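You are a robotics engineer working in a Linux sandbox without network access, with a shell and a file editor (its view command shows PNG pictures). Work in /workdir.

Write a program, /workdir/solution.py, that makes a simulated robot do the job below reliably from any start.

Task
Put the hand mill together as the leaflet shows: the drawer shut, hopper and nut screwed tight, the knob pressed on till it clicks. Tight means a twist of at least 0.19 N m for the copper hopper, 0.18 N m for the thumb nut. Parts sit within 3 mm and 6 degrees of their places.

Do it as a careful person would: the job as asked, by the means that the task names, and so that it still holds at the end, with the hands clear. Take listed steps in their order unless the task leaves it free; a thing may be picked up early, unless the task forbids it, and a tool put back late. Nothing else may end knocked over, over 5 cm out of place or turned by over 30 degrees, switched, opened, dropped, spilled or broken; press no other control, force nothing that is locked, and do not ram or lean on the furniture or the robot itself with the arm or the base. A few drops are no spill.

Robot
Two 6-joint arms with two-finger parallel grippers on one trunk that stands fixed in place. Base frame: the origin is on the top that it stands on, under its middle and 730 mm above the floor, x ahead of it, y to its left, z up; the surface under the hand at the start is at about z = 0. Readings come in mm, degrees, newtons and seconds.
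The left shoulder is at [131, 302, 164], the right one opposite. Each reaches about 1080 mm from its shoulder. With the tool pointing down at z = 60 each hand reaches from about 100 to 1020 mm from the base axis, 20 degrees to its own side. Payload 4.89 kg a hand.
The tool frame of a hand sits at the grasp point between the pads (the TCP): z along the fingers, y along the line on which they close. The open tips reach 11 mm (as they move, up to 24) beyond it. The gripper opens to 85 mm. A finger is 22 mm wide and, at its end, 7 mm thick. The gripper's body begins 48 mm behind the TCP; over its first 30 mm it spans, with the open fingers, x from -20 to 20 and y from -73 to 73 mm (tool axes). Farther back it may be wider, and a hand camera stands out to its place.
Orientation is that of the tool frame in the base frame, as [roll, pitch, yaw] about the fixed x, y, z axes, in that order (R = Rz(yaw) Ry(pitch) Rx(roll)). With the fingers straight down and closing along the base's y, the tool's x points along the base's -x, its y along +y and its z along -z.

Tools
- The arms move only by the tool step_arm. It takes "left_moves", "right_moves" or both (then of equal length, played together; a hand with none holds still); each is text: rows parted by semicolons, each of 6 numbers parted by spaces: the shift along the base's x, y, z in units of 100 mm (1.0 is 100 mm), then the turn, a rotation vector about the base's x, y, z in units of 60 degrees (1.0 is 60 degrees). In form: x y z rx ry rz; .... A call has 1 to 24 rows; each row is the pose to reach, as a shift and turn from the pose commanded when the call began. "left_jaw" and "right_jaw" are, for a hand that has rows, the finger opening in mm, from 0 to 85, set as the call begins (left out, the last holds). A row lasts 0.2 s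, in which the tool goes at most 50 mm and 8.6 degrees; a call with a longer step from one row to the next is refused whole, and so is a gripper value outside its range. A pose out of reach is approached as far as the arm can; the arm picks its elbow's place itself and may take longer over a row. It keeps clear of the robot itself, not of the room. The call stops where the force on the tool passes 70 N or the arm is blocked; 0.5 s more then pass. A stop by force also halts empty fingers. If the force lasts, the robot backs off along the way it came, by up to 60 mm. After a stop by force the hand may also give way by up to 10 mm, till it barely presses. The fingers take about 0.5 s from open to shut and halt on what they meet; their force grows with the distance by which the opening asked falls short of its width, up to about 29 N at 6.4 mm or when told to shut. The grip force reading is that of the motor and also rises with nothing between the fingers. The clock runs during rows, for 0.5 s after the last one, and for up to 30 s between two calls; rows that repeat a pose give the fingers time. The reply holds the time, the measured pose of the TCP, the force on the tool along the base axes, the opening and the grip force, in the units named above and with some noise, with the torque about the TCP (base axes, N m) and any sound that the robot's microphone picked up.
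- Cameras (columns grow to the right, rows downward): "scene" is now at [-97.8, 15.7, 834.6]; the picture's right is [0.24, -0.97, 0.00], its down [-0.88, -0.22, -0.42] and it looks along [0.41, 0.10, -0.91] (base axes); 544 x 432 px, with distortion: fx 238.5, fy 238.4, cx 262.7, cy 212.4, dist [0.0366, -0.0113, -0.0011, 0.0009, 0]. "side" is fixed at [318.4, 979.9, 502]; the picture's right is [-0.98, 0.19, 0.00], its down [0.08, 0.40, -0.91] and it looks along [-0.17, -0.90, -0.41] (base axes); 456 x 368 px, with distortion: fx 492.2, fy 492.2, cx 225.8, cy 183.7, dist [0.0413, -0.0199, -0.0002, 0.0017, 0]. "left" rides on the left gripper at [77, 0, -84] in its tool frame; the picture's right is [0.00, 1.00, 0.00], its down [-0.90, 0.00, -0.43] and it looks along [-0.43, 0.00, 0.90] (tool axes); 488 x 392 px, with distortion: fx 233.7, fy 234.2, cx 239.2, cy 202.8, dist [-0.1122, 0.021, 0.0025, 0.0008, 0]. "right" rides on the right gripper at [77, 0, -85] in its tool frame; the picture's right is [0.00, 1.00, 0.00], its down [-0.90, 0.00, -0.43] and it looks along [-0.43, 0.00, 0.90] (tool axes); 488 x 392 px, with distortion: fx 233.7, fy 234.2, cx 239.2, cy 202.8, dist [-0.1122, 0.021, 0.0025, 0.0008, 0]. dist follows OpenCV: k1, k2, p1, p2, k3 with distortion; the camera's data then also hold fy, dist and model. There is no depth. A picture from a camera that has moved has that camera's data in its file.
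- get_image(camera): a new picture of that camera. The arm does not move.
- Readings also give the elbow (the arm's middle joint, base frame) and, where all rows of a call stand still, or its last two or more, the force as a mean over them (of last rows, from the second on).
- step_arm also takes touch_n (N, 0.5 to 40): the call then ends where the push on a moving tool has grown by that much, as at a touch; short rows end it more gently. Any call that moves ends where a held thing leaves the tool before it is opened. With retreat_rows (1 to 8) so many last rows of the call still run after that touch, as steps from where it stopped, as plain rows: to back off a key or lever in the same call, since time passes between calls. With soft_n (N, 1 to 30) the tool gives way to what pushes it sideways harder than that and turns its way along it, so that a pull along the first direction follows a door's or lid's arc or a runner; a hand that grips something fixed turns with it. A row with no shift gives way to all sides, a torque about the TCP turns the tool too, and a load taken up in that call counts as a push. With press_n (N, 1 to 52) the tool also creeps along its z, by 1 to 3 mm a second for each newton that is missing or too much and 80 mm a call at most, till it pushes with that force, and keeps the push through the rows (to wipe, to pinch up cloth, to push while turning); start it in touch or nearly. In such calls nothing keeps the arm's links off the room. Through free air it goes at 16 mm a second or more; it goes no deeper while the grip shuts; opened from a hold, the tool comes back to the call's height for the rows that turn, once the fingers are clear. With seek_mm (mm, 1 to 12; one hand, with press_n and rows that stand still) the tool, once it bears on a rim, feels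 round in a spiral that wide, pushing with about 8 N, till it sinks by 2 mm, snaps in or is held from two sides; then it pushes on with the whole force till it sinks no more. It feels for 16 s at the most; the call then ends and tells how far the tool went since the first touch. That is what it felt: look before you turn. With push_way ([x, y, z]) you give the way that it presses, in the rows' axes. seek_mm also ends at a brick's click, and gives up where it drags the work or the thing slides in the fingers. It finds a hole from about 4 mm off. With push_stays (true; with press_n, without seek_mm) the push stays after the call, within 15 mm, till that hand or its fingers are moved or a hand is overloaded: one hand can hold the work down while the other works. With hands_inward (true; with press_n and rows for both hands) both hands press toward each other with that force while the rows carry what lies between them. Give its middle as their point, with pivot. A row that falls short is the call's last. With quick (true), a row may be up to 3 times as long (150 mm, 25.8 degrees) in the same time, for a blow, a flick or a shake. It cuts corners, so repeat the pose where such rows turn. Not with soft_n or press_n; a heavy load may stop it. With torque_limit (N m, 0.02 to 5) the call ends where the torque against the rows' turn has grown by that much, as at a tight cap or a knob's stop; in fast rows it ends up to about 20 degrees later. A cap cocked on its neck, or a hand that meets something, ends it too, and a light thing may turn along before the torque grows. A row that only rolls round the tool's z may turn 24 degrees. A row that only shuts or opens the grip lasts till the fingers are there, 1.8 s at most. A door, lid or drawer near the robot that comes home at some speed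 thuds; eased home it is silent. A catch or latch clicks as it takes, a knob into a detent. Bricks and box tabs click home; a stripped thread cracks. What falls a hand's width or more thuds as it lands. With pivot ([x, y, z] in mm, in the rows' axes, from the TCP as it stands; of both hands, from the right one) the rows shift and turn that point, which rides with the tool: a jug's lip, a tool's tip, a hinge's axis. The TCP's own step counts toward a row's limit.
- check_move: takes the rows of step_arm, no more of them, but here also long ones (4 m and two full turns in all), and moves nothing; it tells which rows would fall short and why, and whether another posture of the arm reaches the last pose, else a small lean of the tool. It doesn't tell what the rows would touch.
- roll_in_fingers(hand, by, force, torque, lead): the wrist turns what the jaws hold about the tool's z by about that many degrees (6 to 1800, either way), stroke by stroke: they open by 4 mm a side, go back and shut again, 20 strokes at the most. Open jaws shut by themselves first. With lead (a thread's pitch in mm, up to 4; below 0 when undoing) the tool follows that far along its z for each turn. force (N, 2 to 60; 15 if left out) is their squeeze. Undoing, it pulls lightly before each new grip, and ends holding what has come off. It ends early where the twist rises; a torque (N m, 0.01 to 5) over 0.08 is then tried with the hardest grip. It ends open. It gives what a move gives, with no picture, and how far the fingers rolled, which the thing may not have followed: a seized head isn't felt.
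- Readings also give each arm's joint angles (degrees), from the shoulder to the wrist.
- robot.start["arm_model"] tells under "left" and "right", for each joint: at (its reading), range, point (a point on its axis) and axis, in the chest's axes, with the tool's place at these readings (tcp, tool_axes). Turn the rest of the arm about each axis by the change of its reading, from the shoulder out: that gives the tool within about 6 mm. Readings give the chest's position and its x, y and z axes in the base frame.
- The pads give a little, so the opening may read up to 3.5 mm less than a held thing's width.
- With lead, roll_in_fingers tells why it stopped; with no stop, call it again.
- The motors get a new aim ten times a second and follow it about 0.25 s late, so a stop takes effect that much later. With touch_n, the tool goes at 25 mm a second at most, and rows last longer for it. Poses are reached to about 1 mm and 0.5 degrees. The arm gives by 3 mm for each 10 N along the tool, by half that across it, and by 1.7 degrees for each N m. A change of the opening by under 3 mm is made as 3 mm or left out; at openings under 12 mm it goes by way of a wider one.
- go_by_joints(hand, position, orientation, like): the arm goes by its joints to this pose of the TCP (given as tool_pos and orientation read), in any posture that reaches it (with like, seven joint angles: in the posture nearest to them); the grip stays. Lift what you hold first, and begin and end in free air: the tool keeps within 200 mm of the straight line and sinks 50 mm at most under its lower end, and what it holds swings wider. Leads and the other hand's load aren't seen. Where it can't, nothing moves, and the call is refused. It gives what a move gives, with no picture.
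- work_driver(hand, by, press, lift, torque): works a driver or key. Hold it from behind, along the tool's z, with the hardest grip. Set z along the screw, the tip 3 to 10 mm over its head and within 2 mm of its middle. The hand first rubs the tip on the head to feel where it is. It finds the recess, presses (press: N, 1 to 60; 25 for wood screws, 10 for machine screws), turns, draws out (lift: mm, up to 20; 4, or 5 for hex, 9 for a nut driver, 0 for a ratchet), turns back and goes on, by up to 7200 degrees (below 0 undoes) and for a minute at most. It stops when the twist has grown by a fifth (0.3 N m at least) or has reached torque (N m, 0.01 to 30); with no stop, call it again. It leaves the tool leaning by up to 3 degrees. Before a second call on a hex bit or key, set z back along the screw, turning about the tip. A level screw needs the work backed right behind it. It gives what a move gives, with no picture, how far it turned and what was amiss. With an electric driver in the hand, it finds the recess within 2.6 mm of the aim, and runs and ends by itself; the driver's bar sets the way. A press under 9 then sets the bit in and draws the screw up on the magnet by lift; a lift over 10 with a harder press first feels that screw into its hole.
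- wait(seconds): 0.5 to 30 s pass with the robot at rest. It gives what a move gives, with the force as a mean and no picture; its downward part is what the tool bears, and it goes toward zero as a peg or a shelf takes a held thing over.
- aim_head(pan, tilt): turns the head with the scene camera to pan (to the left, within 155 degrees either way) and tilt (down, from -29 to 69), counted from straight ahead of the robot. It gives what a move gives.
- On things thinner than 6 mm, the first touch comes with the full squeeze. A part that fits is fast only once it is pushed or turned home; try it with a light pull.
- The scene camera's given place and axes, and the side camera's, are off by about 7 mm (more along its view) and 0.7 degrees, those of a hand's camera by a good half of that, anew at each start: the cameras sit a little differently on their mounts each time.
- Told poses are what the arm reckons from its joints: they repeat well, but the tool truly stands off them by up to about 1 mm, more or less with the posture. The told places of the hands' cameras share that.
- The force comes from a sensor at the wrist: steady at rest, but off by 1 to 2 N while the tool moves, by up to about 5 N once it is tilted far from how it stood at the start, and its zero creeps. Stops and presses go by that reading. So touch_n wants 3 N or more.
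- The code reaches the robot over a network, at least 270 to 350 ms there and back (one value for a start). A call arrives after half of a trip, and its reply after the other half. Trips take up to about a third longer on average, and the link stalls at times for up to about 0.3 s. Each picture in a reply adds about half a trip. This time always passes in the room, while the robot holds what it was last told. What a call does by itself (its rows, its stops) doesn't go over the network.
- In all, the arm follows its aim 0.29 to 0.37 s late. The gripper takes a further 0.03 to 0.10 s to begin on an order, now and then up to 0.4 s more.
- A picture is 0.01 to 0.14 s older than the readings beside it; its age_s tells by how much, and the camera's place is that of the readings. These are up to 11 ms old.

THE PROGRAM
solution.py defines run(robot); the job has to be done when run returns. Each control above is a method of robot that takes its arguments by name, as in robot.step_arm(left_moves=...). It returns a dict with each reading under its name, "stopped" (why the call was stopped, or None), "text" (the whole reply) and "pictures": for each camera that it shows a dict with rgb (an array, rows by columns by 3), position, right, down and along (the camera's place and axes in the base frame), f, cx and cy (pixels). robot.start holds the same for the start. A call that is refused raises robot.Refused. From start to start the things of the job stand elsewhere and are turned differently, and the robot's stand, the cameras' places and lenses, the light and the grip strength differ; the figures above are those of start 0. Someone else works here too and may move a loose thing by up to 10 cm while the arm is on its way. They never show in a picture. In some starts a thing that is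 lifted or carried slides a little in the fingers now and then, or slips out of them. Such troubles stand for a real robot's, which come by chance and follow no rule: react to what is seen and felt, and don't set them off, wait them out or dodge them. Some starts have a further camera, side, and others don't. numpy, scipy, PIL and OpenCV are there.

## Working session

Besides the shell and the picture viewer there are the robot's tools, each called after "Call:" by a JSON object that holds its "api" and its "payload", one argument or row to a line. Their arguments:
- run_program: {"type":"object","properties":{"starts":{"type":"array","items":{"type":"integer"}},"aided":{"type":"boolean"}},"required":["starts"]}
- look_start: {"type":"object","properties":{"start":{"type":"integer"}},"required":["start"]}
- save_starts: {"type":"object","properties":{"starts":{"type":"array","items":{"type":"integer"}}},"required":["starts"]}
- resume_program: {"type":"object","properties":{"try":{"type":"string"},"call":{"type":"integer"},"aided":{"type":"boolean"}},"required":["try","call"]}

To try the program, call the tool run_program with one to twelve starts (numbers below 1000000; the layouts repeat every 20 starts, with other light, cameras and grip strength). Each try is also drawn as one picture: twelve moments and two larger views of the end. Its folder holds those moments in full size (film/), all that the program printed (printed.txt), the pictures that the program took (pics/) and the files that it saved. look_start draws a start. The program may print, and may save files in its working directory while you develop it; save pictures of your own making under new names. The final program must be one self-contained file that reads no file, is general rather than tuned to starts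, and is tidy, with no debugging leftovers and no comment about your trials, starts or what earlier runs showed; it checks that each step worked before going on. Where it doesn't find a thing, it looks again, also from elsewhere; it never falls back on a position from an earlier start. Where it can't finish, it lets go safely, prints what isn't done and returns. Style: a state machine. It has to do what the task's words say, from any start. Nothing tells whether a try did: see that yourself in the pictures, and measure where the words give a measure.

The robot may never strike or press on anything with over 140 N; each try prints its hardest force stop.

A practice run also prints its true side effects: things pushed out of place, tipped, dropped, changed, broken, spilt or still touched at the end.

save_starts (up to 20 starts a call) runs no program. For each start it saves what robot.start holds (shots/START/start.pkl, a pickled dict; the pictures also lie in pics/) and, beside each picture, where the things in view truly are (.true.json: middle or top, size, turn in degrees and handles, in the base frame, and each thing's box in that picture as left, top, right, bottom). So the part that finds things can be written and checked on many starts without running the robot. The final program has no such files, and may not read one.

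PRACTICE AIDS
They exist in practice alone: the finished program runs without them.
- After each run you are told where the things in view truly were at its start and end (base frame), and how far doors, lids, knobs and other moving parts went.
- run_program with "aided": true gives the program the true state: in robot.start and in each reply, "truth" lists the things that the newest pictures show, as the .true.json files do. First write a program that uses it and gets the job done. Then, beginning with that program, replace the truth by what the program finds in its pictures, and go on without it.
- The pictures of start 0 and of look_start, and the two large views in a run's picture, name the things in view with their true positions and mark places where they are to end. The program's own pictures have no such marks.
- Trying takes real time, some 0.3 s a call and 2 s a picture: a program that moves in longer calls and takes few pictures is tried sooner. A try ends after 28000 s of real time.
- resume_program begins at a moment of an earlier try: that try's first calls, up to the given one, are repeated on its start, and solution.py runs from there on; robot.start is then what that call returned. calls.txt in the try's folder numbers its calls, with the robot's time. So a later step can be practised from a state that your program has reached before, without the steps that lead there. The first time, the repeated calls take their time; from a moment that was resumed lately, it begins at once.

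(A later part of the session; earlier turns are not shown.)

```bash
cd /workdir; cat src/25_parts.py src/30_robot.py
```

```text
# ======================================================================================
# The things on the table. A part's frame has its origin under its axis, and z up as in the mill.
# ======================================================================================

BOARD_TOP = 12.0
BOARD = Model(Box(BLUE, (-130, 130), (-310, 310), (0, BOARD_TOP)))
LEAFLET = Model(Box(PAPER, (0, 2), (-210, 210), (0, 297), shift(0, 0, 6) @ turn(30 * Y)))   # origin: under its foot
EASEL = Model(Box(PAPER, (0, 120), (-210, 210), (-8, 299), shift(0, 0, 6) @ turn(30 * Y)))   # with what props it up

SOCKET = np.array([66.0, -30.0, 12.0])
STAND = Model(Box(BLACK, (-79, 79), (-99, 69), (0, 12)), Box(WALNUT, (-49.4, 49.4), (-49.6, 51.3), (46.3, 61.7)),
              Box(WALNUT, (-47.7, -29.3), (-49.8, 49.8), (12, 46.3)),
              Box(WALNUT, (29.3, 47.7), (-49.8, 49.8), (12, 46.3)),
              Box(WALNUT, (-29.3, 29.3), (45, 49.8), (12, 46.3)),
              tube(BLACK, 16.5, 31.8, 61.7, 68), tube(BRASS, 23, 26, 68, 75.5),
              tube(BLACK, 7.75, 11.4, 0, 21, shift(SOCKET)))
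DRAWER = Model(Box(BEECH, (-26.5, -23.8), (-36.2, 55), (0, 31.8)), Box(BEECH, (23.8, 26.5), (-36.2, 55), (0, 31.8)),
               Box(BEECH, (-23.8, 23.8), (52.3, 55), (0, 31.8)), Box(BEECH, (-23.8, 23.8), (-36.2, 52.3), (0, 3)),
               Box(BEECH, (-30.2, 30.2), (-41.7, -36.2), (0, 34.4)),
               Lathe(BRASS, [(0, 0), (4, 0), (4, 6), (7.4, 6), (7.4, 20), (0, 20)], shift(0, -41.7, 17.6) @ turn(90 * X)))
SPINDLE = Model(Lathe(STEEL, [(0, 0), (15.9, 0), (15.9, 3.4), (6.1, 27.2), (6.1, 82), (0, 82)]),
                Box(STEEL, (-3.6, 3.6), (-3.6, 3.6), (82, 99.5)), rod(STEEL, 2.8, 99.5, 110))
RING = Model(tube(CERAMIC, 17, 22.5, 0, 24))
HOPPER = Model(tube(COPPER, 26.4, 29, 0, 60))
LID = Model(Lathe(WALNUT, [(6.5, 0), (25.8, 0), (25.8, 6), (28.8, 6), (28.8, 17.8), (6.5, 17.8)]))
COLLAR = Model(tube(BRASS, 5.3, 15.9, 0, 9.5))
CRANK_PIN = np.array([80.0, 0.0, 9.0])
CRANK = Model(Box(RED, (-11, -4), (-11, 11), (0, 9)), Box(RED, (4, 11), (-11, 11), (0, 9)),
              Box(RED, (-4, 4), (-11, -4), (0, 9)), Box(RED, (-4, 4), (4, 11), (0, 9)),
              Box(RED, (11, 87), (-7, 7), (0, 9)), rod(STEEL, 3, 0, 12, shift(CRANK_PIN)))
NUT = Model(Lathe(BRASS, [(0, 11), (3.3, 11), (3.3, 0), (13, 0), (13, 13), (8, 16.5), (0, 16.5)]))
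KNOB = Model(Lathe(BEECH, [(0, 13), (3.3, 13), (3.3, 0), (10.5, 0), (10.5, 13), (13.5, 17), (14, 27), (8, 31.5), (0, 31.5)]))
BRUSH = Model(rod(BEECH, 6.9, 0, 49.5), rod(STEEL, 7.1, 49.5, 57.8),
              Lathe(BRISTLE, [(0, 57.8), (7, 57.8), (9.2, 75), (0, 75)]))


@dataclass(frozen=True, eq=False)
class Part:
    name: str
    model: Model
    seat: np.ndarray      # its pose in the stand's frame
    entry: np.ndarray     # from the seat to where it is free of the mill, in the stand's frame
    band: tuple           # the pads meet it at this width, between these heights
    holds: tuple          # points of its middle plane to take it by
    rests: tuple          # the turns in which it can lie on a flat top, upright first
    leans: tuple = (0, 60)   # least and most lean of the hand that sets it in
    round: bool = True


def about_y(*angles):
    return tuple(Y * angle for angle in angles)


def heights(*zs):
    return tuple(Z * z for z in zs)


PARTS = {part.name: part for part in (
    Part('drawer', DRAWER, turn(Z * 0) @ shift(0, -13.6, 12), Y * -96, (53, 0, 31.8), ((0, -20, 18), (0, -8, 18)),
         (Y * 0, Y * 90, Y * -90, X * -90, Y * 180), (0, 40), round=False),
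    Part('spindle', SPINDLE, shift(0, 0, 62), Z * 14, (12.2, 28, 82), heights(62, 50), about_y(0, 97)),
    Part('ring', RING, shift(0, 0, 68), Z * 104, (45, 0, 24), heights(18, 13), about_y(0, 90)),
    Part('hopper', HOPPER, shift(0, 0, 68), Z * 104, (58, 0, 60), heights(52, 40, 30, 10), about_y(0, 90, 180), (0, 0)),
    Part('lid', LID, shift(0, 0, 122), Z * 50, (57.6, 6, 17.8), heights(13), about_y(0, 90, 180), (0, 20)),
    Part('collar', COLLAR, shift(0, 0, 142), Z * 30, (31.8, 0, 9.5), heights(5.5), about_y(0, 90), (0, 10)),
    Part('crank', CRANK, shift(0, 0, 152), Z * 20, (22, 0, 9), heights(5), (X * 0, X * 90, X * -90, X * 180),
         (0, 10), round=False),
    Part('nut', NUT, shift(0, 0, 161), Z * 11, (26, 0, 13), heights(7), about_y(0, 90, 180), (0, 0)),
    Part('knob', KNOB, shift(CRANK_PIN + Z * 152), Z * 12, (28, 17, 27), heights(22), about_y(0, 81, 180), (0, 0)),
    Part('brush', BRUSH, shift(SOCKET), Z * 21, (13.8, 0, 57), heights(44, 36), about_y(0, 88)))}
# ======================================================================================
# The robot's own shape: grippers, arms and the head's pole.
# ======================================================================================

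CAMERA_PLACE = np.array([77.0, 0.0, -84.0])   # of a hand's camera, in its tool frame
CAMERA_SIGHT = np.array([-0.428, 0.0, 0.904])
PAD_LENGTH = 37.5


def fingertip(gap):
    """How far the fingertips reach beyond the TCP at this opening."""
    return np.sqrt(57.5 ** 2 - (gap / 2 - 5.5) ** 2) - 33.5


def link(a, b, half_width, half_depth):
    """A bar of the finger linkage between two (y, z) points."""
    a, b = np.r_[0, a], np.r_[0, b]
    return Box(BLACK, (-half_width, half_width), (-half_depth, half_depth),
               (-half_depth, norm(b - a) + half_depth), frame(a, b - a, X))


@functools.lru_cache(64)
def gripper(gap):
    """The hand with its camera, in the tool frame, at an opening of whole mm."""
    tip, half = fingertip(gap), gap / 2
    swing = np.arcsin((half - 5.5) / 57.5)
    knuckle = np.array([30.6, -83.5]) + 31.7 * np.array([np.cos(0.58 - swing), np.sin(0.58 - swing)])
    solids = [rod(BLACK, 38, -142, -94), Box(BLACK, (-20, 20), (-42, 42), (-96, -70)),
              Box(BLACK, (-20, 20), (-22, 22), (-70, -52)), Box(BLACK, (66, 98), (-14, 14), (-110, -78)),
              Box(BLACK, (30, 70), (-8, 8), (-124, -96)), Box(BLACK, (-56, -26), (-22, 22), (-118, -78))]
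    for side in (-1, 1):
        flip = np.array([side, 1])
        inner, outer = (half + 7.5, tip - 44.5) * flip, (half + 25.5, tip - 51) * flip
        solids += [Box(BLACK, (-11, 11), sorted((side * half, side * (half + 7.5))), (tip - PAD_LENGTH, tip)),
                   link((13.2, -77.5) * flip, inner, 19.5, 6), link(knuckle * flip, outer, 14, 6),
                   link((30.6, -83.5) * flip, knuckle * flip, 14, 6),
                   link((half + 11, tip - 38) * flip, outer, 13.5, 5),
                   link((half + 8.5, tip - 8) * flip, (half + 11.5, tip - 38) * flip, 8.5, 3.5)]
    return Model(*solids)


POLE = Model(rod(BLACK, 47, 0, 42), Box(BLACK, (-45, 45), (-30, 30), (42, 80)), Box(BLACK, (-90, 80), (-25, 25), (80, 112)),
             Box(BLACK, (-20, 20), (-16, 16), (108, 760)), Box(BLACK, (-170, 40), (-90, 90), (760, 900)))

HAND_BALLS = np.array([(0, 0, -120, 42), (0, 0, -80, 44), (84, 0, -95, 26), (52, 0, -112, 24), (-48, 0, -91, 30)]
                      + [(0, side * y, z, r) for side in (-1, 1) for y, z, r in
                         ((52, -82, 24), (52, -48, 28), (20, -45, 26), (44, -18, 19), (44, 6, 17),
                          (16, -14, 19), (16, 12, 17))], float)


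class Balls:
    """A row of balls that can stand in a camera's sight, like a Model."""

    def __init__(self, middles, radii):
        self.middles, self.radii = middles, radii
        self.middle = middles.mean(0)
        self.radius = (np.linalg.norm(middles - self.middle, axis=1) + radii).max()

    def cast(self, eye, rays):
        ahead = rays @ (self.middles - eye).T
        inside = self.radii ** 2 - ((self.middles - eye) ** 2).sum(1) + ahead ** 2
        depths = np.where((inside > 0) & (ahead > 0), ahead - np.sqrt(abs(inside)), np.inf)
        return depths.min(1), depths.argmin(1)


class Linkage:
    """One arm's kinematics. Postures are its six joint angles; the left arm mirrors the right."""

    # The links as rows of balls: first and last point of the skeleton, radius and number of balls.
    LINKS = [(0, 1, 72, 2), (2, 3, 60, 3), (3, 4, 52, 9), (4, 5, 57, 3), (5, 6, 42, 9), (6, 7, 42, 4),
             (7, 8, 42, 3), (8, 9, 42, 3)]

    def __init__(self, description, chest, side):
        self.side = side
        points = carry(chest, description['point'])[[0, 1, 3, 4, 5, 6]]
        self.base, self.limits = points[0], np.array(description['range'])[[0, 1, 3, 4, 5, 6]]
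        across = unit(points[1] - points[0])
        steps = np.diff(points, axis=0)
        self.offsets = steps[:4] @ across
        self.upper, self.fore = np.linalg.norm(steps[1:3] - np.outer(self.offsets[1:3], across), axis=1)
        self.wrist = norm(steps[4]) / np.sqrt(2)
        self.hand = self.wrist + norm(carry(chest, description['tcp']) - points[5])
        self.owner = np.repeat(np.arange(len(self.LINKS) + 1), [n for *_, n in self.LINKS] + [len(HAND_BALLS)])
        self.radii = np.r_[np.array([r for _, _, r, _ in self.LINKS])[self.owner[:-len(HAND_BALLS)]], HAND_BALLS[:, 3]]

    def skeleton(self, postures):
        """For each posture the points along the arm and the tool's pose."""
        pan, lift, elbow, pitch, bend, roll = np.radians(np.atleast_2d(postures)).T[:, :, None]
        ahead = X * np.cos(pan) + Y * np.sin(pan) * self.side
        left = np.cross(Z, ahead)
        across = left * self.side
        upper, fore, wrist = (ahead * np.sin(a) + Z * np.cos(a)
                              for a in (lift, lift + elbow, lift + elbow - pitch + np.pi / 2))
        z = across * np.cos(bend) + np.cross(left, wrist) * np.sin(bend)
        x = -wrist * np.cos(roll) - np.cross(z, wrist) * np.sin(roll) * self.side
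        start = self.base + 0 * ahead
        steps = [across * self.offsets[0], upper * self.upper, across * self.offsets[1], fore * self.fore,
                 across * self.offsets[3], wrist * self.wrist, z * self.wrist]
        points = np.stack([start * (1, 1, 0) + 20 * Z, start - 60 * Z] + list(itertools.accumulate([start] + steps)), 1)
        poses = np.tile(np.eye(4), (len(z), 1, 1))
        poses[:, :3] = np.stack([x, np.cross(z, x), z, points[:, -2] + z * self.hand], 2)
        return points, poses

    def poses(self, postures):
        return self.skeleton(postures)[1]

    def balls(self, postures):
        """For each posture the middles of the balls that cover the arm, and the tool's pose."""
        points, poses = self.skeleton(postures)
        rows = [points[:, a, None] + np.linspace(0, 1, n)[:, None] * (points[:, b] - points[:, a])[:, None]
                for a, b, _, n in self.LINKS]
        return np.concatenate(rows + [carry_all(poses, HAND_BALLS[:, :3])], 1), poses

    def posture(self, T):
        """The elbow-up posture for a tool pose; None where there is none away from limits and singularities."""
        x, z = T[:3, 0], T[:3, 2]
        centre, offset = place_of(T) - z * self.hand - self.base, self.offsets.sum()
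        if norm(centre[:2]) < offset + 40:
            return None
        pan = bearing(centre) - self.side * np.degrees(np.arcsin(offset / norm(centre[:2])))
        ahead, left = heading(pan), heading(pan + 90)
        wrist = unit(np.cross(z, left))
        u, v = (centre - wrist * self.wrist) @ ahead, (centre - wrist * self.wrist) @ Z
        cosine = (u * u + v * v - self.upper ** 2 - self.fore ** 2) / (2 * self.upper * self.fore)
        if not -1 < cosine < 0.96 or abs(z @ left) > 0.93:
            return None
        elbow = np.arccos(cosine)
        lift = np.arctan2(u, v) - np.arctan2(self.fore * np.sin(elbow), self.upper + self.fore * cosine)
        q = np.degrees([np.radians(pan * self.side), lift, elbow, lift + elbow + np.arctan2(wrist[2], wrist @ ahead),
                        np.arccos(z @ left * self.side), np.arctan2(np.cross(x, wrist) @ z, -x @ wrist) * self.side])
        return q if ((q > self.limits[:, 0] + 3) & (q < self.limits[:, 1] - 3)).all() else None

    def own_room(self, balls):
        """The least distance between the arm's far and near links, for each posture."""
        least = np.inf
        for far, near in ((self.owner >= 5, self.owner <= 2), (self.owner == 8, self.owner == 4)):
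            least = np.minimum(least, ball_gap(balls[:, far], self.radii[far], balls[:, near], self.radii[near]))
        return least


def carry_all(poses, points):
    return points @ poses[:, :3, :3].transpose(0, 2, 1) + poses[:, None, :3, 3]


def ball_gap(a, a_radii, b, b_radii):
    """The least distance between two sets of balls, for each posture."""
    squares = (a * a).sum(-1)[..., None] + (b * b).sum(-1)[..., None, :] - 2 * a @ np.swapaxes(b, -1, -2)
    return (np.sqrt(np.maximum(squares, 0)) - a_radii[:, None] - b_radii).min((-1, -2))
```

```bash
cd /workdir; cat src/40_vision.py src/45_search.py
```

```text
# ======================================================================================
# Vision: models are laid over pictures and moved until their edges meet the pictures'.
# ======================================================================================

class View:
    """A picture with its camera.

    `mount` is a correction that all pictures of a camera share; `screens` are the (model, pose)
    pairs that stood in its sight when it was taken.
    """

    def __init__(self, picture, mount, screens=()):
        self.rgb = cv2.GaussianBlur(np.float32(picture['rgb']), (0, 0), 0.5)
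        self.height, self.width = self.rgb.shape[:2]
        self.focal = np.array([picture['f'], picture.get('fy', picture['f'])])
        self.centre = np.array([picture['cx'], picture['cy']])
        self.lens = np.array(picture.get('dist', np.zeros(5)), float)
        self.told = frame(picture['position'], picture['along'], picture['right'])
        self.mount = mount
        self.screens = list(screens)
        self.blurred = functools.cache(lambda width: cv2.GaussianBlur(self.rgb, (0, 0), width * 0.4))

    def cornerness(self):
        """Per pixel, how strongly edges of different directions meet nearby."""
        image = self.blurred(2)
        dx, dy = (np.gradient(image, axis=k) / (self.blurred(8).mean(2, keepdims=True) + 25) for k in (0, 1))
        a, b, c = (cv2.GaussianBlur(product.mean(2), (0, 0), 4) for product in (dx * dx, dx * dy, dy * dy))
        return np.sqrt(np.maximum(a + c - np.hypot(a - c, 2 * b), 0))

    def signs(self, stuff):
        """Per pixel, how much speaks for a small thing of this material."""
        alike = cv2.erode(likeness(self.rgb, np.float32(stuff)), np.ones((3, 3)))
        return np.sqrt(self.cornerness * cv2.GaussianBlur(alike, (0, 0), 3))

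    @property
    def pose(self):
        return self.told @ self.mount

    @property
    def eye(self):
        return place_of(self.pose)

    def pixels(self, local):
        """Pixels of points given in the camera's own frame."""
        k1, k2, p1, p2, k3 = self.lens
        depth = np.maximum(local[..., 2], 1e-3)
        x, y = np.clip(local[..., 0] / depth, -2, 2), np.clip(local[..., 1] / depth, -2, 2)
        r2 = x * x + y * y
        scale = 1 + r2 * (k1 + r2 * (k2 + r2 * k3))
        scale = np.where(r2 > 3.5, 10, scale)
        bent = np.stack([x * scale + 2 * p1 * x * y + p2 * (r2 + 2 * x * x),
                         y * scale + 2 * p2 * x * y + p1 * (r2 + 2 * y * y)], -1)
        return bent * self.focal + self.centre

    def project(self, points):
        return self.pixels(carry(inverse(self.pose), points))

    def rays(self, pixels):
        K = np.array([[self.focal[0], 0, self.centre[0]], [0, self.focal[1], self.centre[1]], [0, 0, 1]])
        flat = cv2.undistortPointsIter(np.float64(pixels).reshape(-1, 1, 2), K, self.lens, None, None, (3, 20, 1e-6))
        return unit(np.insert(flat.reshape(-1, 2), 2, 1, axis=1)) @ self.pose[:3, :3].T

    def on_level(self, pixels, z):
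        """Where the pixels' rays meet the level z."""
        rays = self.rays(pixels)
        return self.eye + rays * ((z - self.eye[2]) / np.minimum(rays[:, 2], -1e-3))[:, None]

    def shows(self, pixels, border=2):
        return ((pixels >= border) & (pixels < (self.width - 1 - border, self.height - 1 - border))).all(-1)

    def unblocked(self, points, blockers):
        return in_sight(self.eye, points, self.screens + list(blockers))


def in_sight(eye, points, blockers):
    """Which points the (model, pose) pairs in `blockers` leave in sight."""
    free, lengths = np.ones(len(points), bool), np.linalg.norm(points - eye, axis=1)
    rays = (points - eye) / lengths[:, None]
    for model, T in blockers:
        middle = carry(T, model.middle) - eye
        near = np.flatnonzero(middle @ middle - (rays @ middle) ** 2 < model.radius ** 2)
        if len(near):
            free[near] &= model.cast(carry(inverse(T), eye), rays[near] @ T[:3, :3])[0] > lengths[near] - 1
    return free


def sample(image, pixels):
    pixels = np.float32(pixels)
    return cv2.remap(image, pixels[..., 0], pixels[..., 1], cv2.INTER_LINEAR, borderMode=cv2.BORDER_REPLICATE)


def warmth_of(rgb):
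    return (rgb[..., 0] - rgb[..., 2]) / (rgb[..., 0] + rgb[..., 2] + 16)


def likeness(rgb, stuff):
    """From 0 to 1: how well colours suit a material."""
    warmth, yellowness = warmth_of(rgb), (rgb[..., 1] - rgb[..., 2]) / (rgb[..., 0] + rgb[..., 2] + 16)
    return np.exp(-0.5 * (((warmth - stuff[..., 0]) / 0.17) ** 2 + ((yellowness - warmth * stuff[..., 2]) / 0.05) ** 2))


def steepness(change):
    """The size of a change of colour, with more weight on hue than on light."""
    return np.sqrt(change.mean(-1) ** 2 + (change[..., 0] - change[..., 2]) ** 2
                   + 4 * (change[..., 1] - change[..., ::2].mean(-1)) ** 2)


class Trace:
    """The visible edges of a model at a pose in one view."""

    def __init__(self, view, model, T, blockers=(), fineness=30):
        self.view = view
        pixel = norm(carry(T, model.middle) - view.eye) / view.focal[0]
        spacing = float(np.sqrt(2) ** np.round(2 * np.log2(max(2.2 * pixel, model.radius / fineness))))
        found = model.contour(carry(inverse(T), view.eye), spacing)
        points = carry(T, found[0])
        keep = view.shows(view.project(points)) & view.unblocked(points, blockers)
        self.points, self.tangents, self.across, self.weight, self.inside, self.outside = (a[keep] for a in found)

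    def image(self, T):
        """Per edge point: its pixel, and the directions along the edge and out of it."""
        view, L = self.view, inverse(self.view.pose) @ T
        pixels = view.pixels(carry(L, self.points))
        along = unit(view.pixels(carry(L, self.points + 0.1 * self.tangents)) - pixels)
        outward = view.pixels(carry(L, self.points + 0.1 * self.across)) - pixels
        normals = along[:, ::-1] * (1, -1)
        return pixels, along, normals * np.where((outward * normals).sum(1) < 0, -1, 1)[:, None]

    def matches(self, T, reach):
        """Per edge point: pixel, outward normal, offset of the picture's edge along it, and its merit."""
        view = self.view
        pixels, along, normals = self.image(T)
        steps = np.arange(-reach - 1.5, reach + 1.6, 0.5)
        lines = pixels[:, None] + steps[:, None] * normals[:, None]
        rgb = sum(sample(view.rgb, lines + side * along[:, None]) for side in (-1, 0, 1)) / 3

        slope = steepness(rgb[:, :-2] - rgb[:, 2:])
        left, middle, right = slope[:, 1:-3], slope[:, 2:-2], slope[:, 3:-1]
        inner, outer, steps = rgb[:, :-6], rgb[:, 6:], steps[3:-3]
        strength = middle / ((inner + outer).mean(2) / 2 + 25)
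        merit = strength / (strength + EDGE_HALF) * ((middle >= left) & (middle > right))
        merit *= self.agreement(inner, outer) * (view.shows(lines[:, :-6], 1) & view.shows(lines[:, 6:], 1))

        rows = np.arange(len(pixels))
        best = (merit * np.exp(-0.5 * (steps / reach) ** 2)).argmax(1)
        a, b, c = left[rows, best], middle[rows, best], right[rows, best]
        offset = steps[best] + 0.5 * np.clip(0.5 * (c - a) / np.maximum(2 * b - a - c, 1e-9), -0.5, 0.5)
        return pixels, normals, offset, merit[rows, best]

    def agreement(self, inner, outer):
        """How well the colours on the two sides of an edge suit the materials expected there."""
        warmer, lighter = (self.inside - self.outside).T[:2, :, None]
        plain = abs(warmer) > 0.05 + 0.4 * np.maximum(self.inside, self.outside)[:, :1]
        by_warmth = (warmth_of(inner) - warmth_of(outer)) * np.sign(warmer) / (0.03 + 0.15 * abs(warmer))
        by_light = np.where((inner - outer).sum(2) * lighter > 0, 1, 0.3)
        return np.where(plain, np.clip(by_warmth, 0.1, 1), np.where(abs(lighter) > 0.27, by_light, 1))


EDGE_HALF = 0.05  # the edge strength that counts as half an edge


def small_move(x):
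    return shift(x[:3]) @ turn(x[3:])


def fit(model, T, views, reaches=(6, 4, 3, 2, 2), stiffness=None, blockers=(), mounts=()):
    """Move a model until its edges lie on the pictures' edges; returns the pose.

    `stiffness` (6 x 6) holds the pose near T: shifts of the model's middle, then turns, in base
    axes. The camera mounts listed in `mounts` are refined along with it, in place.
    """
    stiffness = np.eye(6) * 1e-3 if stiffness is None else stiffness
    start, size = T, 6 + 6 * len(mounts)
    for reach in reaches:
        traces = [t for t in (Trace(v, model, T, blockers) for v in views) if len(t.points) > 5]
        for _ in range(2):
            found = [t.matches(T, reach) for t in traces]
            middle = carry(T, model.middle)
            blocks = [edge_rows(t, T, middle, m[1], mounts) for t, m in zip(traces, found)]
            if not blocks:
                return T
            J, wanted = np.vstack(blocks), np.concatenate([m[2] for m in found])
            trust = np.concatenate([m[3] ** 2 * t.weight for t, m in zip(traces, found)])
            prior, off = np.eye(size) * 0.02, np.zeros(size)
            prior[:6, :6] = stiffness
            off[:6] = np.r_[middle - carry(start, model.middle), turn_vector(T @ inverse(start))]
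            x = np.zeros(size)
            for scale in (reach, reach / 2, reach / 4):
                w = trust / (1 + ((wanted - J @ x) / scale) ** 2) ** 2
                x = np.linalg.solve(J.T @ (J * w[:, None]) + prior, J.T @ (w * wanted) - prior @ off)
            T = shift(middle) @ small_move(x[:6]) @ shift(-middle) @ T
            for k, mount in enumerate(mounts):
                mount[:] = mount @ small_move(x[6 + 6 * k:12 + 6 * k])
    return T


def edge_rows(trace, T, middle, normals, mounts):
    """How far each edge point moves along its normal, in pixels, per unit of each unknown."""
    view, camera = trace.view, trace.view.pose
    points = carry(T, trace.points)
    local = carry(inverse(camera), points)
    pixels = view.pixels(local)
    slope = np.column_stack([((view.pixels(local + 0.01 * e) - pixels) * normals).sum(1) * 100 for e in (X, Y, Z)])
    pull = slope @ camera[:3, :3].T
    columns = [pull, np.radians(np.cross(points - middle, pull))]
    for mount in mounts:
        columns.append(np.hstack([slope, np.radians(np.cross(local, slope))]) * -float(mount is view.mount))
    return np.hstack(columns)


def edge_score(model, T, views, blockers=()):
    """From 0 to 1: how much of the model's visible edges the pictures show where they should be."""
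    got = total = 0.0
    for view in views:
        trace = Trace(view, model, T, blockers)
        if len(trace.points) > 5:
            _, _, offset, merit = trace.matches(T, 2)
            got += trace.weight @ (merit * np.exp(-0.5 * (offset / 0.8) ** 2))
            total += trace.weight.sum()
    return got / (total + 5)


def colour_score(model, T, views, blockers=()):
    """From 0 to 1: how much of the model's visible surface shows the colour of its material."""
    found = []
    for view in views:
        eye = carry(inverse(T), view.eye)
        across = frame(model.middle, model.middle - eye, X)
        grid = np.linspace(-model.radius, model.radius, 24)
        rays = unit(carry(across, [(x, y, 0) for x in grid for y in grid]) - eye)
        depths, solids = model.cast(eye, rays)
        met = solids >= 0
        points = carry(T, eye + rays[met] * depths[met, None])
        pixels = view.project(points)
        seen = view.shows(pixels) & view.unblocked(points, blockers)
        if seen.any():
            found.append(likeness(sample(view.rgb, pixels[None, seen])[0], model.stuffs[solids[met][seen]]))
    return float(np.concatenate(found).mean()) if found else 0.0
# ======================================================================================
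# Search: finding things of which nothing is known but their shape and colour.
# ======================================================================================

UPRIGHT = np.diag([1e-3, 1e-3, 1e3, 1e3, 1e3, 1e-3])   # a stiffness that lets a thing slide and turn on the table


def best_views(views, place, radius, blockers, count):
    """The views that show a ball best: near, unblocked, and from different sides."""
    points = place + radius * 0.7 * np.array([0 * Z, 0.3 * Z] + [heading(a) for a in range(0, 360, 45)])
    worth = np.array([(v.shows(v.project(points)) & v.unblocked(points, blockers)).mean() ** 3
                      / norm(place - v.eye) for v in views])
    ways, chosen = unit([place - v.eye for v in views]), []
    while len(chosen) < count and worth.max() > 5e-5:
        chosen.append(worth.argmax())
        worth *= np.minimum(np.linalg.norm(ways - ways[chosen[-1]], axis=1) / 0.6, 1)
    return [views[k] for k in chosen]


def sweep(model, T, shifts, views, grain):
    """For each of many shifts of a pose, roughly how well the model's edges suit the pictures."""
    got, total, middle = 0.0, 10.0, carry(T, model.middle)
    for view in views:
        trace = Trace(view, model, T, fineness=8)
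        if len(trace.points) > 3:
            width = max(grain * view.focal[0] / norm(middle - view.eye), 1.5)
            normals = trace.image(T)[2][:, None] * width * 0.8
            pixels = view.project(carry(T, trace.points)[:, None] + shifts)
            inner, outer = (sample(view.blurred(round(width)), pixels + side * normals) for side in (-1, 1))
            strength = steepness(inner - outer) / ((inner + outer).mean(2) / 2 + 25)
            merit = strength / (strength + 0.25) * trace.agreement(inner, outer) * view.shows(pixels)
            got += trace.weight @ (merit * (0.3 + likeness(inner, trace.inside[:, None])))
            total += trace.weight.sum()
    return got / total + np.zeros(len(shifts))


class Ground:
    """A grid over the table with the heights of what loose things can rest on."""

    STEP = 4.0

    def __init__(self, low, high, supports):
        self.low = np.array(low, float)
        self.cells = np.stack(np.meshgrid(*(np.arange(a, b, self.STEP) for a, b in zip(low, high)), [0.0],
                                          indexing='ij'), -1)[:, :, 0]
        eye, points = Z * 1e6, self.cells.reshape(-1, 3)
        for model, T in supports:
            depths = model.cast(carry(inverse(T), eye), unit(points * (1, 1, 0) - eye) @ T[:3, :3])[0]
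            points[:, 2] = np.maximum(points[:, 2], eye[2] + depths * unit(points - eye)[:, 2])

    def level(self, points):
        i, j = np.moveaxis(np.rint((points[..., :2] - self.low) / self.STEP).astype(int), -1, 0)
        return self.cells[np.clip(i, 0, self.cells.shape[0] - 1), np.clip(j, 0, self.cells.shape[1] - 1), 2]

    def dropped(self, model, T, shifts):
        """The level shifts of a pose, each with the height at which the model meets the ground."""
        points = carry(T, model.hull[::len(model.hull) // 90 + 1]) + shifts[:, None]
        return shifts + Z * (self.level(points) - points[..., 2]).max(1)[:, None]


@dataclass
class Sighting:
    pose: np.ndarray
    score: float


def judged(model, T, views, blockers=()):
    return Sighting(T, edge_score(model, T, views, blockers) * min(colour_score(model, T, views, blockers) / 0.6, 1))


def scan(model, turns, place, reach, views, ground, blockers=(), stiffness=None, keep=4):
    """The best pose of a model within `reach` of a place, starting from the given turns."""
    grain = np.clip(model.radius / 12, 3, 11)
    steps = np.arange(-(reach // grain), reach // grain + 1) * grain
    shifts = np.array([(x, y, 0) for x in steps for y in steps if np.hypot(x, y) <= reach])
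    rough = []
    for R in turns:
        T = shift(place) @ R @ shift(-model.middle)
        lowered = ground.dropped(model, T, shifts)
        usual = Z * np.median(lowered[:, 2])
        scores = sweep(model, shift(usual) @ T, lowered - usual, views, grain)
        rough.append(Sighting(shift(lowered[scores.argmax()]) @ T, scores.max()))
    rough.sort(key=lambda sighting: -sighting.score)
    first = round(np.clip(grain * views[0].focal[0] / norm(place - views[0].eye) * 1.2, 4, 14))
    reaches = (first, (first + 3) // 2, 2, 2)
    return max((judged(model, fit(model, s.pose, views, reaches, stiffness, blockers), views, blockers)
                for s in rough[:keep]), key=lambda sighting: sighting.score)


def turns_of(model, rests, round_shape):
    """Turns near enough to every way in which a model can lie."""
    count = round(min(model.radius, 36))
    return [turn(Z * yaw) @ turn(rest) for rest in rests
            for yaw in ([0] if round_shape and norm(rest) % 180 == 0 else np.arange(count) * 360 / count)]


class Search:
    """Finds loose parts in a set of views."""

    def __init__(self, views, ground, known):
        self.views, self.ground, self.known = views, ground, list(known)
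        self.shape, self.points = ground.cells.shape[:2], ground.cells.reshape(-1, 3) + 10 * Z
        self.open = ndimage.maximum_filter(ground.cells[..., 2], 5).ravel() < 30
        self.pixels = [view.project(self.points) for view in views]
        self.seen = [view.shows(pixels, 5) for view, pixels in zip(views, self.pixels)]
        for view, seen in zip(views, self.seen):
            seen[seen] = view.unblocked(self.points[seen], known)

    def add(self, model, T):
        self.known.append((model, T))
        self.open &= model.gap_within(carry(inverse(T), self.points), 10) > 8
        for view, seen in zip(self.views, self.seen):
            seen[seen] = in_sight(view.eye, self.points[seen], [(model, T)])

    def spots(self, model, count):
        """The places where most is seen that has the model's colour and is not known yet."""
        evidence, weights = np.zeros(len(self.points)), np.full(len(self.points), 0.3)
        for view, pixels, seen in zip(self.views, self.pixels, self.seen):
            seen = ndimage.binary_erosion(seen.reshape(self.shape), iterations=2).ravel()
            weight = (330 / np.linalg.norm(self.points[seen] - view.eye, axis=1)) ** 2
            evidence[seen] += weight * view.signs(model.main_stuff)[tuple(np.int32(pixels[seen, ::-1].T + 0.5))]
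            weights[seen] += weight
        evidence = (evidence / weights * self.open).reshape(self.shape)
        evidence, found = ndimage.gaussian_filter(evidence, 1.5).ravel() * self.open, []
        while len(found) < count and evidence.max() > 0.04:
            found.append(self.points[evidence.argmax()])
            evidence[np.linalg.norm((self.points - found[-1])[:, :2], axis=1) < model.radius + 10] = 0
        return found

    def at(self, part, place):
        """The best pose of a part that covers this place."""
        model = part.model
        views = best_views(self.views, place + Z * model.radius / 3, model.radius, self.known, 4)
        if not views:
            return Sighting(shift(place), 0.0)
        best = Sighting(shift(place), 0.0)
        for rests in (part.rests[:1], part.rests[1:] + (Y * 40,) * part.round):
            turns = turns_of(model, rests, part.round)
            best = max(best, scan(model, turns, place, model.radius, views, self.ground, self.known),
                       key=lambda sighting: sighting.score)
        return best

    def find(self, parts):
        """The poses of those parts that can be made out, by name."""
        found = {}
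        for count, least in ((2, 0.45), (3, 0.4), (5, 0.3)):
            tries = [(self.at(part, place), part) for part in parts if part.name not in found
                     for place in self.spots(part.model, count)]
            for sighting, part in sorted(tries, key=lambda pair: -pair[0].score):
                if (sighting.score > least and part.name not in found
                        and all(distance(part.model, sighting.pose, *placed) > -4 for placed in self.known)):
                    found[part.name] = sighting
                    self.add(part.model, sighting.pose)
        return found
```

```bash
cd /workdir; cat src/50_motion.py src/60_grasps.py
```

```text
# ======================================================================================
# Motion: the arms, the room that they have, and the paths that they take.
# ======================================================================================

JOINT_WEIGHTS = np.array([1, 1, 0.8, 0.5, 0.5, 0.3])


class Hitch(Exception):
    """A step did not go as planned."""


class Arm:
    """An arm with its hand: readings, the camera's mount, the load, and moves along given poses."""

    def __init__(self, rig, name, side):
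        self.rig, self.name, self.side = rig, name, side
        start = rig.robot.start
        chest = frame(start['chest position'], start['chest axes'][2], start['chest axes'][0])
        self.linkage = Linkage(start['arm_model'][name], chest, side)
        self.mount = np.eye(4)
        self.load = None   # the held thing's model and its pose in the tool frame
        self.home = shift(420, -350 * side, 420) @ turn(180 * Y)
        self.waiting = self.linkage.posture(self.home)   # where it is counted on to be while the other arm works

    def reading(self, key):
        return np.array(self.rig.readings[f'{self.name}_{key}'], float)

    @property
    def pose(self):
        T = shift(self.reading('tool_pos'))
        T[:3, :3] = Rotation.from_euler('xyz', self.reading('orientation'), degrees=True).as_matrix()
        return T

    @property
    def posture(self):
        return self.reading('joint angles')[[0, 1, 3, 4, 5, 6]]

    @property
    def gap(self):
        return float(np.clip(self.reading('finger_gap'), 0, 85))

    def rows(self, poses):
        here = self.pose
        return ';'.join(' '.join(f'{v:.5f}' for v in np.r_[(place_of(T) - place_of(here)) / 100,
                                                          turn_vector(T @ inverse(here)) / 60]) for T in poses)

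    def follow(self, poses, jaw=None, **options):
        """Go through poses that lie a row apart; returns why the arm stopped early, or None."""
        if jaw is not None:
            options[f'{self.name}_jaw'] = float(np.clip(jaw, 0, 85))
        for first in range(0, len(poses), 20):
            rows = {f'{self.name}_moves': self.rows(poses[first:first + 20])}
            reply = self.rig.call('step_arm', **rows, **options)
            if reply['stopped'] or 'out of reach' in reply['text']:
                return reply['stopped'] or 'out of reach'
        return None

    def line(self, T, pace=25.0, **options):
        """Go straight to a pose, by about `pace` mm a row."""
        here = self.pose
        count = max(norm(place_of(T) - place_of(here)) / pace, norm(turn_vector(T @ inverse(here))) / 6, 1)
        count = int(np.ceil(count))
        return self.follow([blend(here, T, (k + 1) / count) for k in range(count)], **options)

    def stay(self, rows=3, **options):
        return self.follow([self.pose] * rows, **options)

    def settle(self, T):
        """Go straight to a pose and take out what the arm misses it by."""
        for _ in range(3):
            stop = self.line(T, 10)
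            if stop or norm(place_of(T) - place_of(self.pose)) < 0.25:
                break
        return stop

    def look(self):
        picture = self.rig.call('get_image', camera=self.name)['pictures'][self.name]
        return View(picture, self.mount, self.screens())

    def screens(self):
        """What of the robot can stand in this hand's sight."""
        found = []
        for arm in self.rig.arms:
            links = arm.linkage
            far = links.owner < (5 if arm is self else 8)
            found += [(gripper(round(arm.gap)), arm.pose),
                      (Balls(links.balls(arm.posture)[0][0, far], links.radii[far] + 5), np.eye(4))]
        return found


class Rig:
    """The robot, and what is known to stand around it."""

    OWN_MARGIN, ARM_MARGIN, THING_MARGIN = 24.0, 18.0, 10.0

    def __init__(self, robot):
        self.robot, self.readings, self.reply = robot, dict(robot.start), robot.start
        self.arms = [Arm(self, 'left', -1), Arm(self, 'right', 1)]
        self.things = {'pole': (POLE, np.eye(4))}
        self.bounds = np.array([(-1000.0, -600.0, 0.0), (650.0, 600.0, 1100.0)])
        self.chance = np.random.default_rng(0)

    def call(self, control, **arguments):
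        try:
            self.reply = getattr(self.robot, control)(**arguments)
        except self.robot.Refused as refusal:
            raise Hitch(f'{control} was refused: {refusal}')
        self.readings.update(self.reply)
        return self.reply

    @contextlib.contextmanager
    def without(self, *names):
        """Leave some things out of account for a while."""
        hidden = {name: self.things.pop(name) for name in names if name in self.things}
        try:
            yield
        finally:
            self.things.update(hidden)

    def other(self, arm):
        return self.arms[arm is self.arms[0]]

    def arm_room(self, arm, postures, partner=None, whole=True):
        """For each posture, by how much the arm stays outside all margins.

        `partner` is the other arm's posture. Unless `whole`, hand and load are not held against things.
        """
        links, other = arm.linkage, self.other(arm)
        balls, poses = links.balls(postures)
        others = other.linkage.balls(other.posture if partner is None else partner)[0]
        room = np.minimum(links.own_room(balls) - self.OWN_MARGIN,
                          ball_gap(balls, links.radii, others, other.linkage.radii) - self.ARM_MARGIN)
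        moving = (links.owner >= 2) & (whole | (links.owner < 8))
        balls, radii = balls[:, moving], links.radii[moving]
        if whole and arm.load:
            model, T = arm.load
            points = carry(T, model.hull[::len(model.hull) // 40 + 1])
            balls, radii = np.hstack([balls, carry_all(poses, points)]), np.r_[radii, np.full(len(points), 4.0)]
        gaps = np.minimum(balls - self.bounds[0], self.bounds[1] - balls).min(-1)
        for model, T in self.things.values():
            gaps = np.minimum(gaps, model.gap_within(carry(inverse(T), balls), 100))
        return np.minimum(room, (gaps - radii).min(1) - self.THING_MARGIN)

    def room(self, model, T):
        """The least distance of a placed model from the table and from all things."""
        return min(carry(T, model.hull)[:, 2].min(), *(distance(model, T, *placed) for placed in self.things.values()))

    def route(self, arm, goal):
        """Postures from the present one to the goal, between which the joints can move evenly."""
        links, ends = arm.linkage, np.array([arm.posture, goal])
        lack = min(self.arm_room(arm, ends[:1])[0], 0) - 2

        def advance(a, b):
            """The last free posture on the way from a to b. A margin broken at the start must soon be regained."""
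            line = between(a, b, 1.0)
            away = np.linalg.norm((line - ends[0]) * JOINT_WEIGHTS, axis=1)
            free = self.arm_room(arm, line) >= np.interp(away, (4, 20), (lack, -2))
            free &= (abs(line[:, 4] - 90) < 72) & (line[:, 2] > 12)
            return b if free.all() else line[max(free.argmin() - 3, 0)]

        def grow(tree, aim):
            """Trees are lists of branches, each of which runs from the root to a tip."""
            branch = min(tree, key=lambda branch: norm((branch[-1] - aim) * JOINT_WEIGHTS))
            tree.append(branch + [advance(branch[-1], aim)])
            return tree[-1]

        if self.arm_room(arm, goal)[0] < -2:
            return None
        raised = [links.posture(shift(0, 0, up) @ T) for up in (60, 130, 220) for T in links.poses(ends)]
        aims = [goal] + [q for q in raised if q is not None]
        trees = [[[end]] for end in ends]
        for attempt in range(400):
            aim = aims[attempt] if attempt < len(aims) else np.clip(
                aims[self.chance.integers(len(aims))] + self.chance.normal(size=6) * 16 / JOINT_WEIGHTS,
                links.limits[:, 0] + 5, links.limits[:, 1] - 5)
            side = attempt // 2 % 2 if attempt >= len(aims) else max(attempt - 1, 0) % 2
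            first = grow(trees[side], aim)
            second = grow(trees[1 - side], first[-1])
            if second[-1] is first[-1]:
                path = first + second[-2::-1]
                return shortened(path[::-1] if side else path, lambda a, b: advance(a, b) is b)
        return None

    def travel(self, arm, T, jaw=None):
        """Take the hand through free air to a pose."""
        goal = arm.linkage.posture(T)
        path = None if goal is None else self.route(arm, goal)
        if path is None:
            raise Hitch(f'the {arm.name} arm finds no way')
        poses = arm.linkage.poses(np.vstack([between(a, b, 0.2) for a, b in zip(path, path[1:])]))
        turns = Rotation.from_matrix(poses[1:, :3, :3] @ poses[:-1, :3, :3].transpose(0, 2, 1)).magnitude()
        steps = np.maximum(np.linalg.norm(np.diff(poses[:, :3, 3], axis=0), axis=1) / (30 if arm.load else 38),
                           np.degrees(turns) / 6.5)
        marks = np.searchsorted(np.cumsum(steps), np.linspace(0, steps.sum(), int(steps.sum()) + 2)[1:-1])
        stop = arm.follow(list(poses[marks]) + [T], jaw)
        if stop:
            raise Hitch(f'the {arm.name} arm was stopped on its way: {stop}')


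def between(a, b, step):
    return np.linspace(a, b, int(abs((b - a) * JOINT_WEIGHTS).max() / step) + 2)


def shortened(path, joins):
    """Cut the corners of a path wherever `joins` allows the direct way."""
    for _ in range(2):
        points = [q for a, b in zip(path, path[1:]) for q in np.linspace(a, b, 5)[:-1]] + [path[-1]]
        path, at = [points[0]], 0
        while at < len(points) - 1:
            at = next((k for k in range(len(points) - 1, at + 1, -1) if joins(points[at], points[k])), at + 1)
            path.append(points[at])
        path.reverse()
    return path
# ======================================================================================
# Grasps: how a part can be taken where it lies, and set down where it is wanted.
# ======================================================================================

def pointing(place, yaw=0.0, lean=0.0):
    """A tool pose with the fingers down, turned by `yaw`, then leant so that the camera's side rises."""
    return shift(place) @ turn(Z * yaw) @ turn(Y * (180 + lean))


@dataclass(frozen=True, eq=False)
class Grip:
    """The hand's pose in a part's frame, but for a turn about the part's axis."""
    pose: np.ndarray
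    lean: float
    cost: float


@functools.lru_cache(None)
def grips(part):
    """The grips in which the pads cover enough of the part."""
    width, low, high = part.band
    tip, found = fingertip(width), []
    for (rank, hold), lean, bite in itertools.product(enumerate(part.holds), range(-180, 180, 10), (12, 8, 4, 1, -2)):
        pose = pointing(hold, 0, lean) @ shift(0, 0, bite - tip)
        line = carry(inverse(pose), np.linspace((0, hold[1], low), (0, hold[1], high), 41))
        covered = ((abs(line[:, 0]) < 11) & (line[:, 2] < tip) & (line[:, 2] > tip - PAD_LENGTH)).mean()
        share = min(covered * (high - low) / min(high - low, 18), 1)
        if share > 0.5 and distance(gripper(int(width) + 12), pose, part.model, np.eye(4)) > 2:
            found.append(Grip(pose, lean, 2 * rank + 25 * (1 - share) + 0.2 * (12 - bite)))
    return found


@dataclass
class Reach:
    """A pose of the hand, and the pose in free air from which it is reached in a straight line."""
    pose: np.ndarray
    clear: np.ndarray


@dataclass
class Move:
    """A planned move of a part by one arm."""
    arm: Arm
    take: Reach
    opening: float
    goal: np.ndarray   # the part's pose at the end
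    give: Reach        # the hand's pose as the part enters


class Planner:
    def __init__(self, rig):
        self.rig = rig

    def reachable(self, arm, T, whole=False):
        posture = arm.linkage.posture(T)
        return posture is not None and self.rig.arm_room(arm, posture, self.rig.other(arm).waiting, whole)[0] >= 0

    def way_out(self, arm, T, gap, load=None, least=50.0, ways=None):
        """A pose in free air that a straight line from T leads to; None if there is none."""
        back, y = -T[:3, 2], T[:3, 1]
        start, held, arm.load = arm.linkage.posture(T), arm.load, load
        try:
            for way in ways or (unit(back + 0.5 * (Z - y * y[2])), back, Z):
                for length in np.arange(10.0, 230.0, 12.0):
                    pose, margin = shift(way * length) @ T, min(length / 8, 6)
                    posture = arm.linkage.posture(pose)
                    if (not self.reachable(arm, pose) or abs(posture - start).max() > 60
                            or self.rig.room(gripper(round(gap)), pose) < margin
                            or load and self.rig.room(load[0], pose @ load[1]) < margin - 1):
                        break
                    if length >= least and self.reachable(arm, pose, whole=True):
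                        return pose
            return None
        finally:
            arm.load = held

    def hand_fits(self, arm, T, gap, margin=1.2):
        return self.reachable(arm, T) and self.rig.room(gripper(round(gap)), T) >= margin

    def taking(self, arm, part, P, T):
        """How the hand gets to T around a part that lies at P, with which opening; None if it can't."""
        width = part.band[0]
        with self.rig.without(part.name):
            if not self.hand_fits(arm, T, width) or self.way_out(
                    arm, T, width, (part.model, inverse(T) @ P), ways=(Z, unit(Z - T[:3, 2]))) is None:
                return None
        for opening in (width + 22, width + 12):
            clear = self.way_out(arm, T, opening, least=70) if self.hand_fits(arm, T, opening) else None
            if clear is not None:
                return Reach(T, clear), opening
        return None
```

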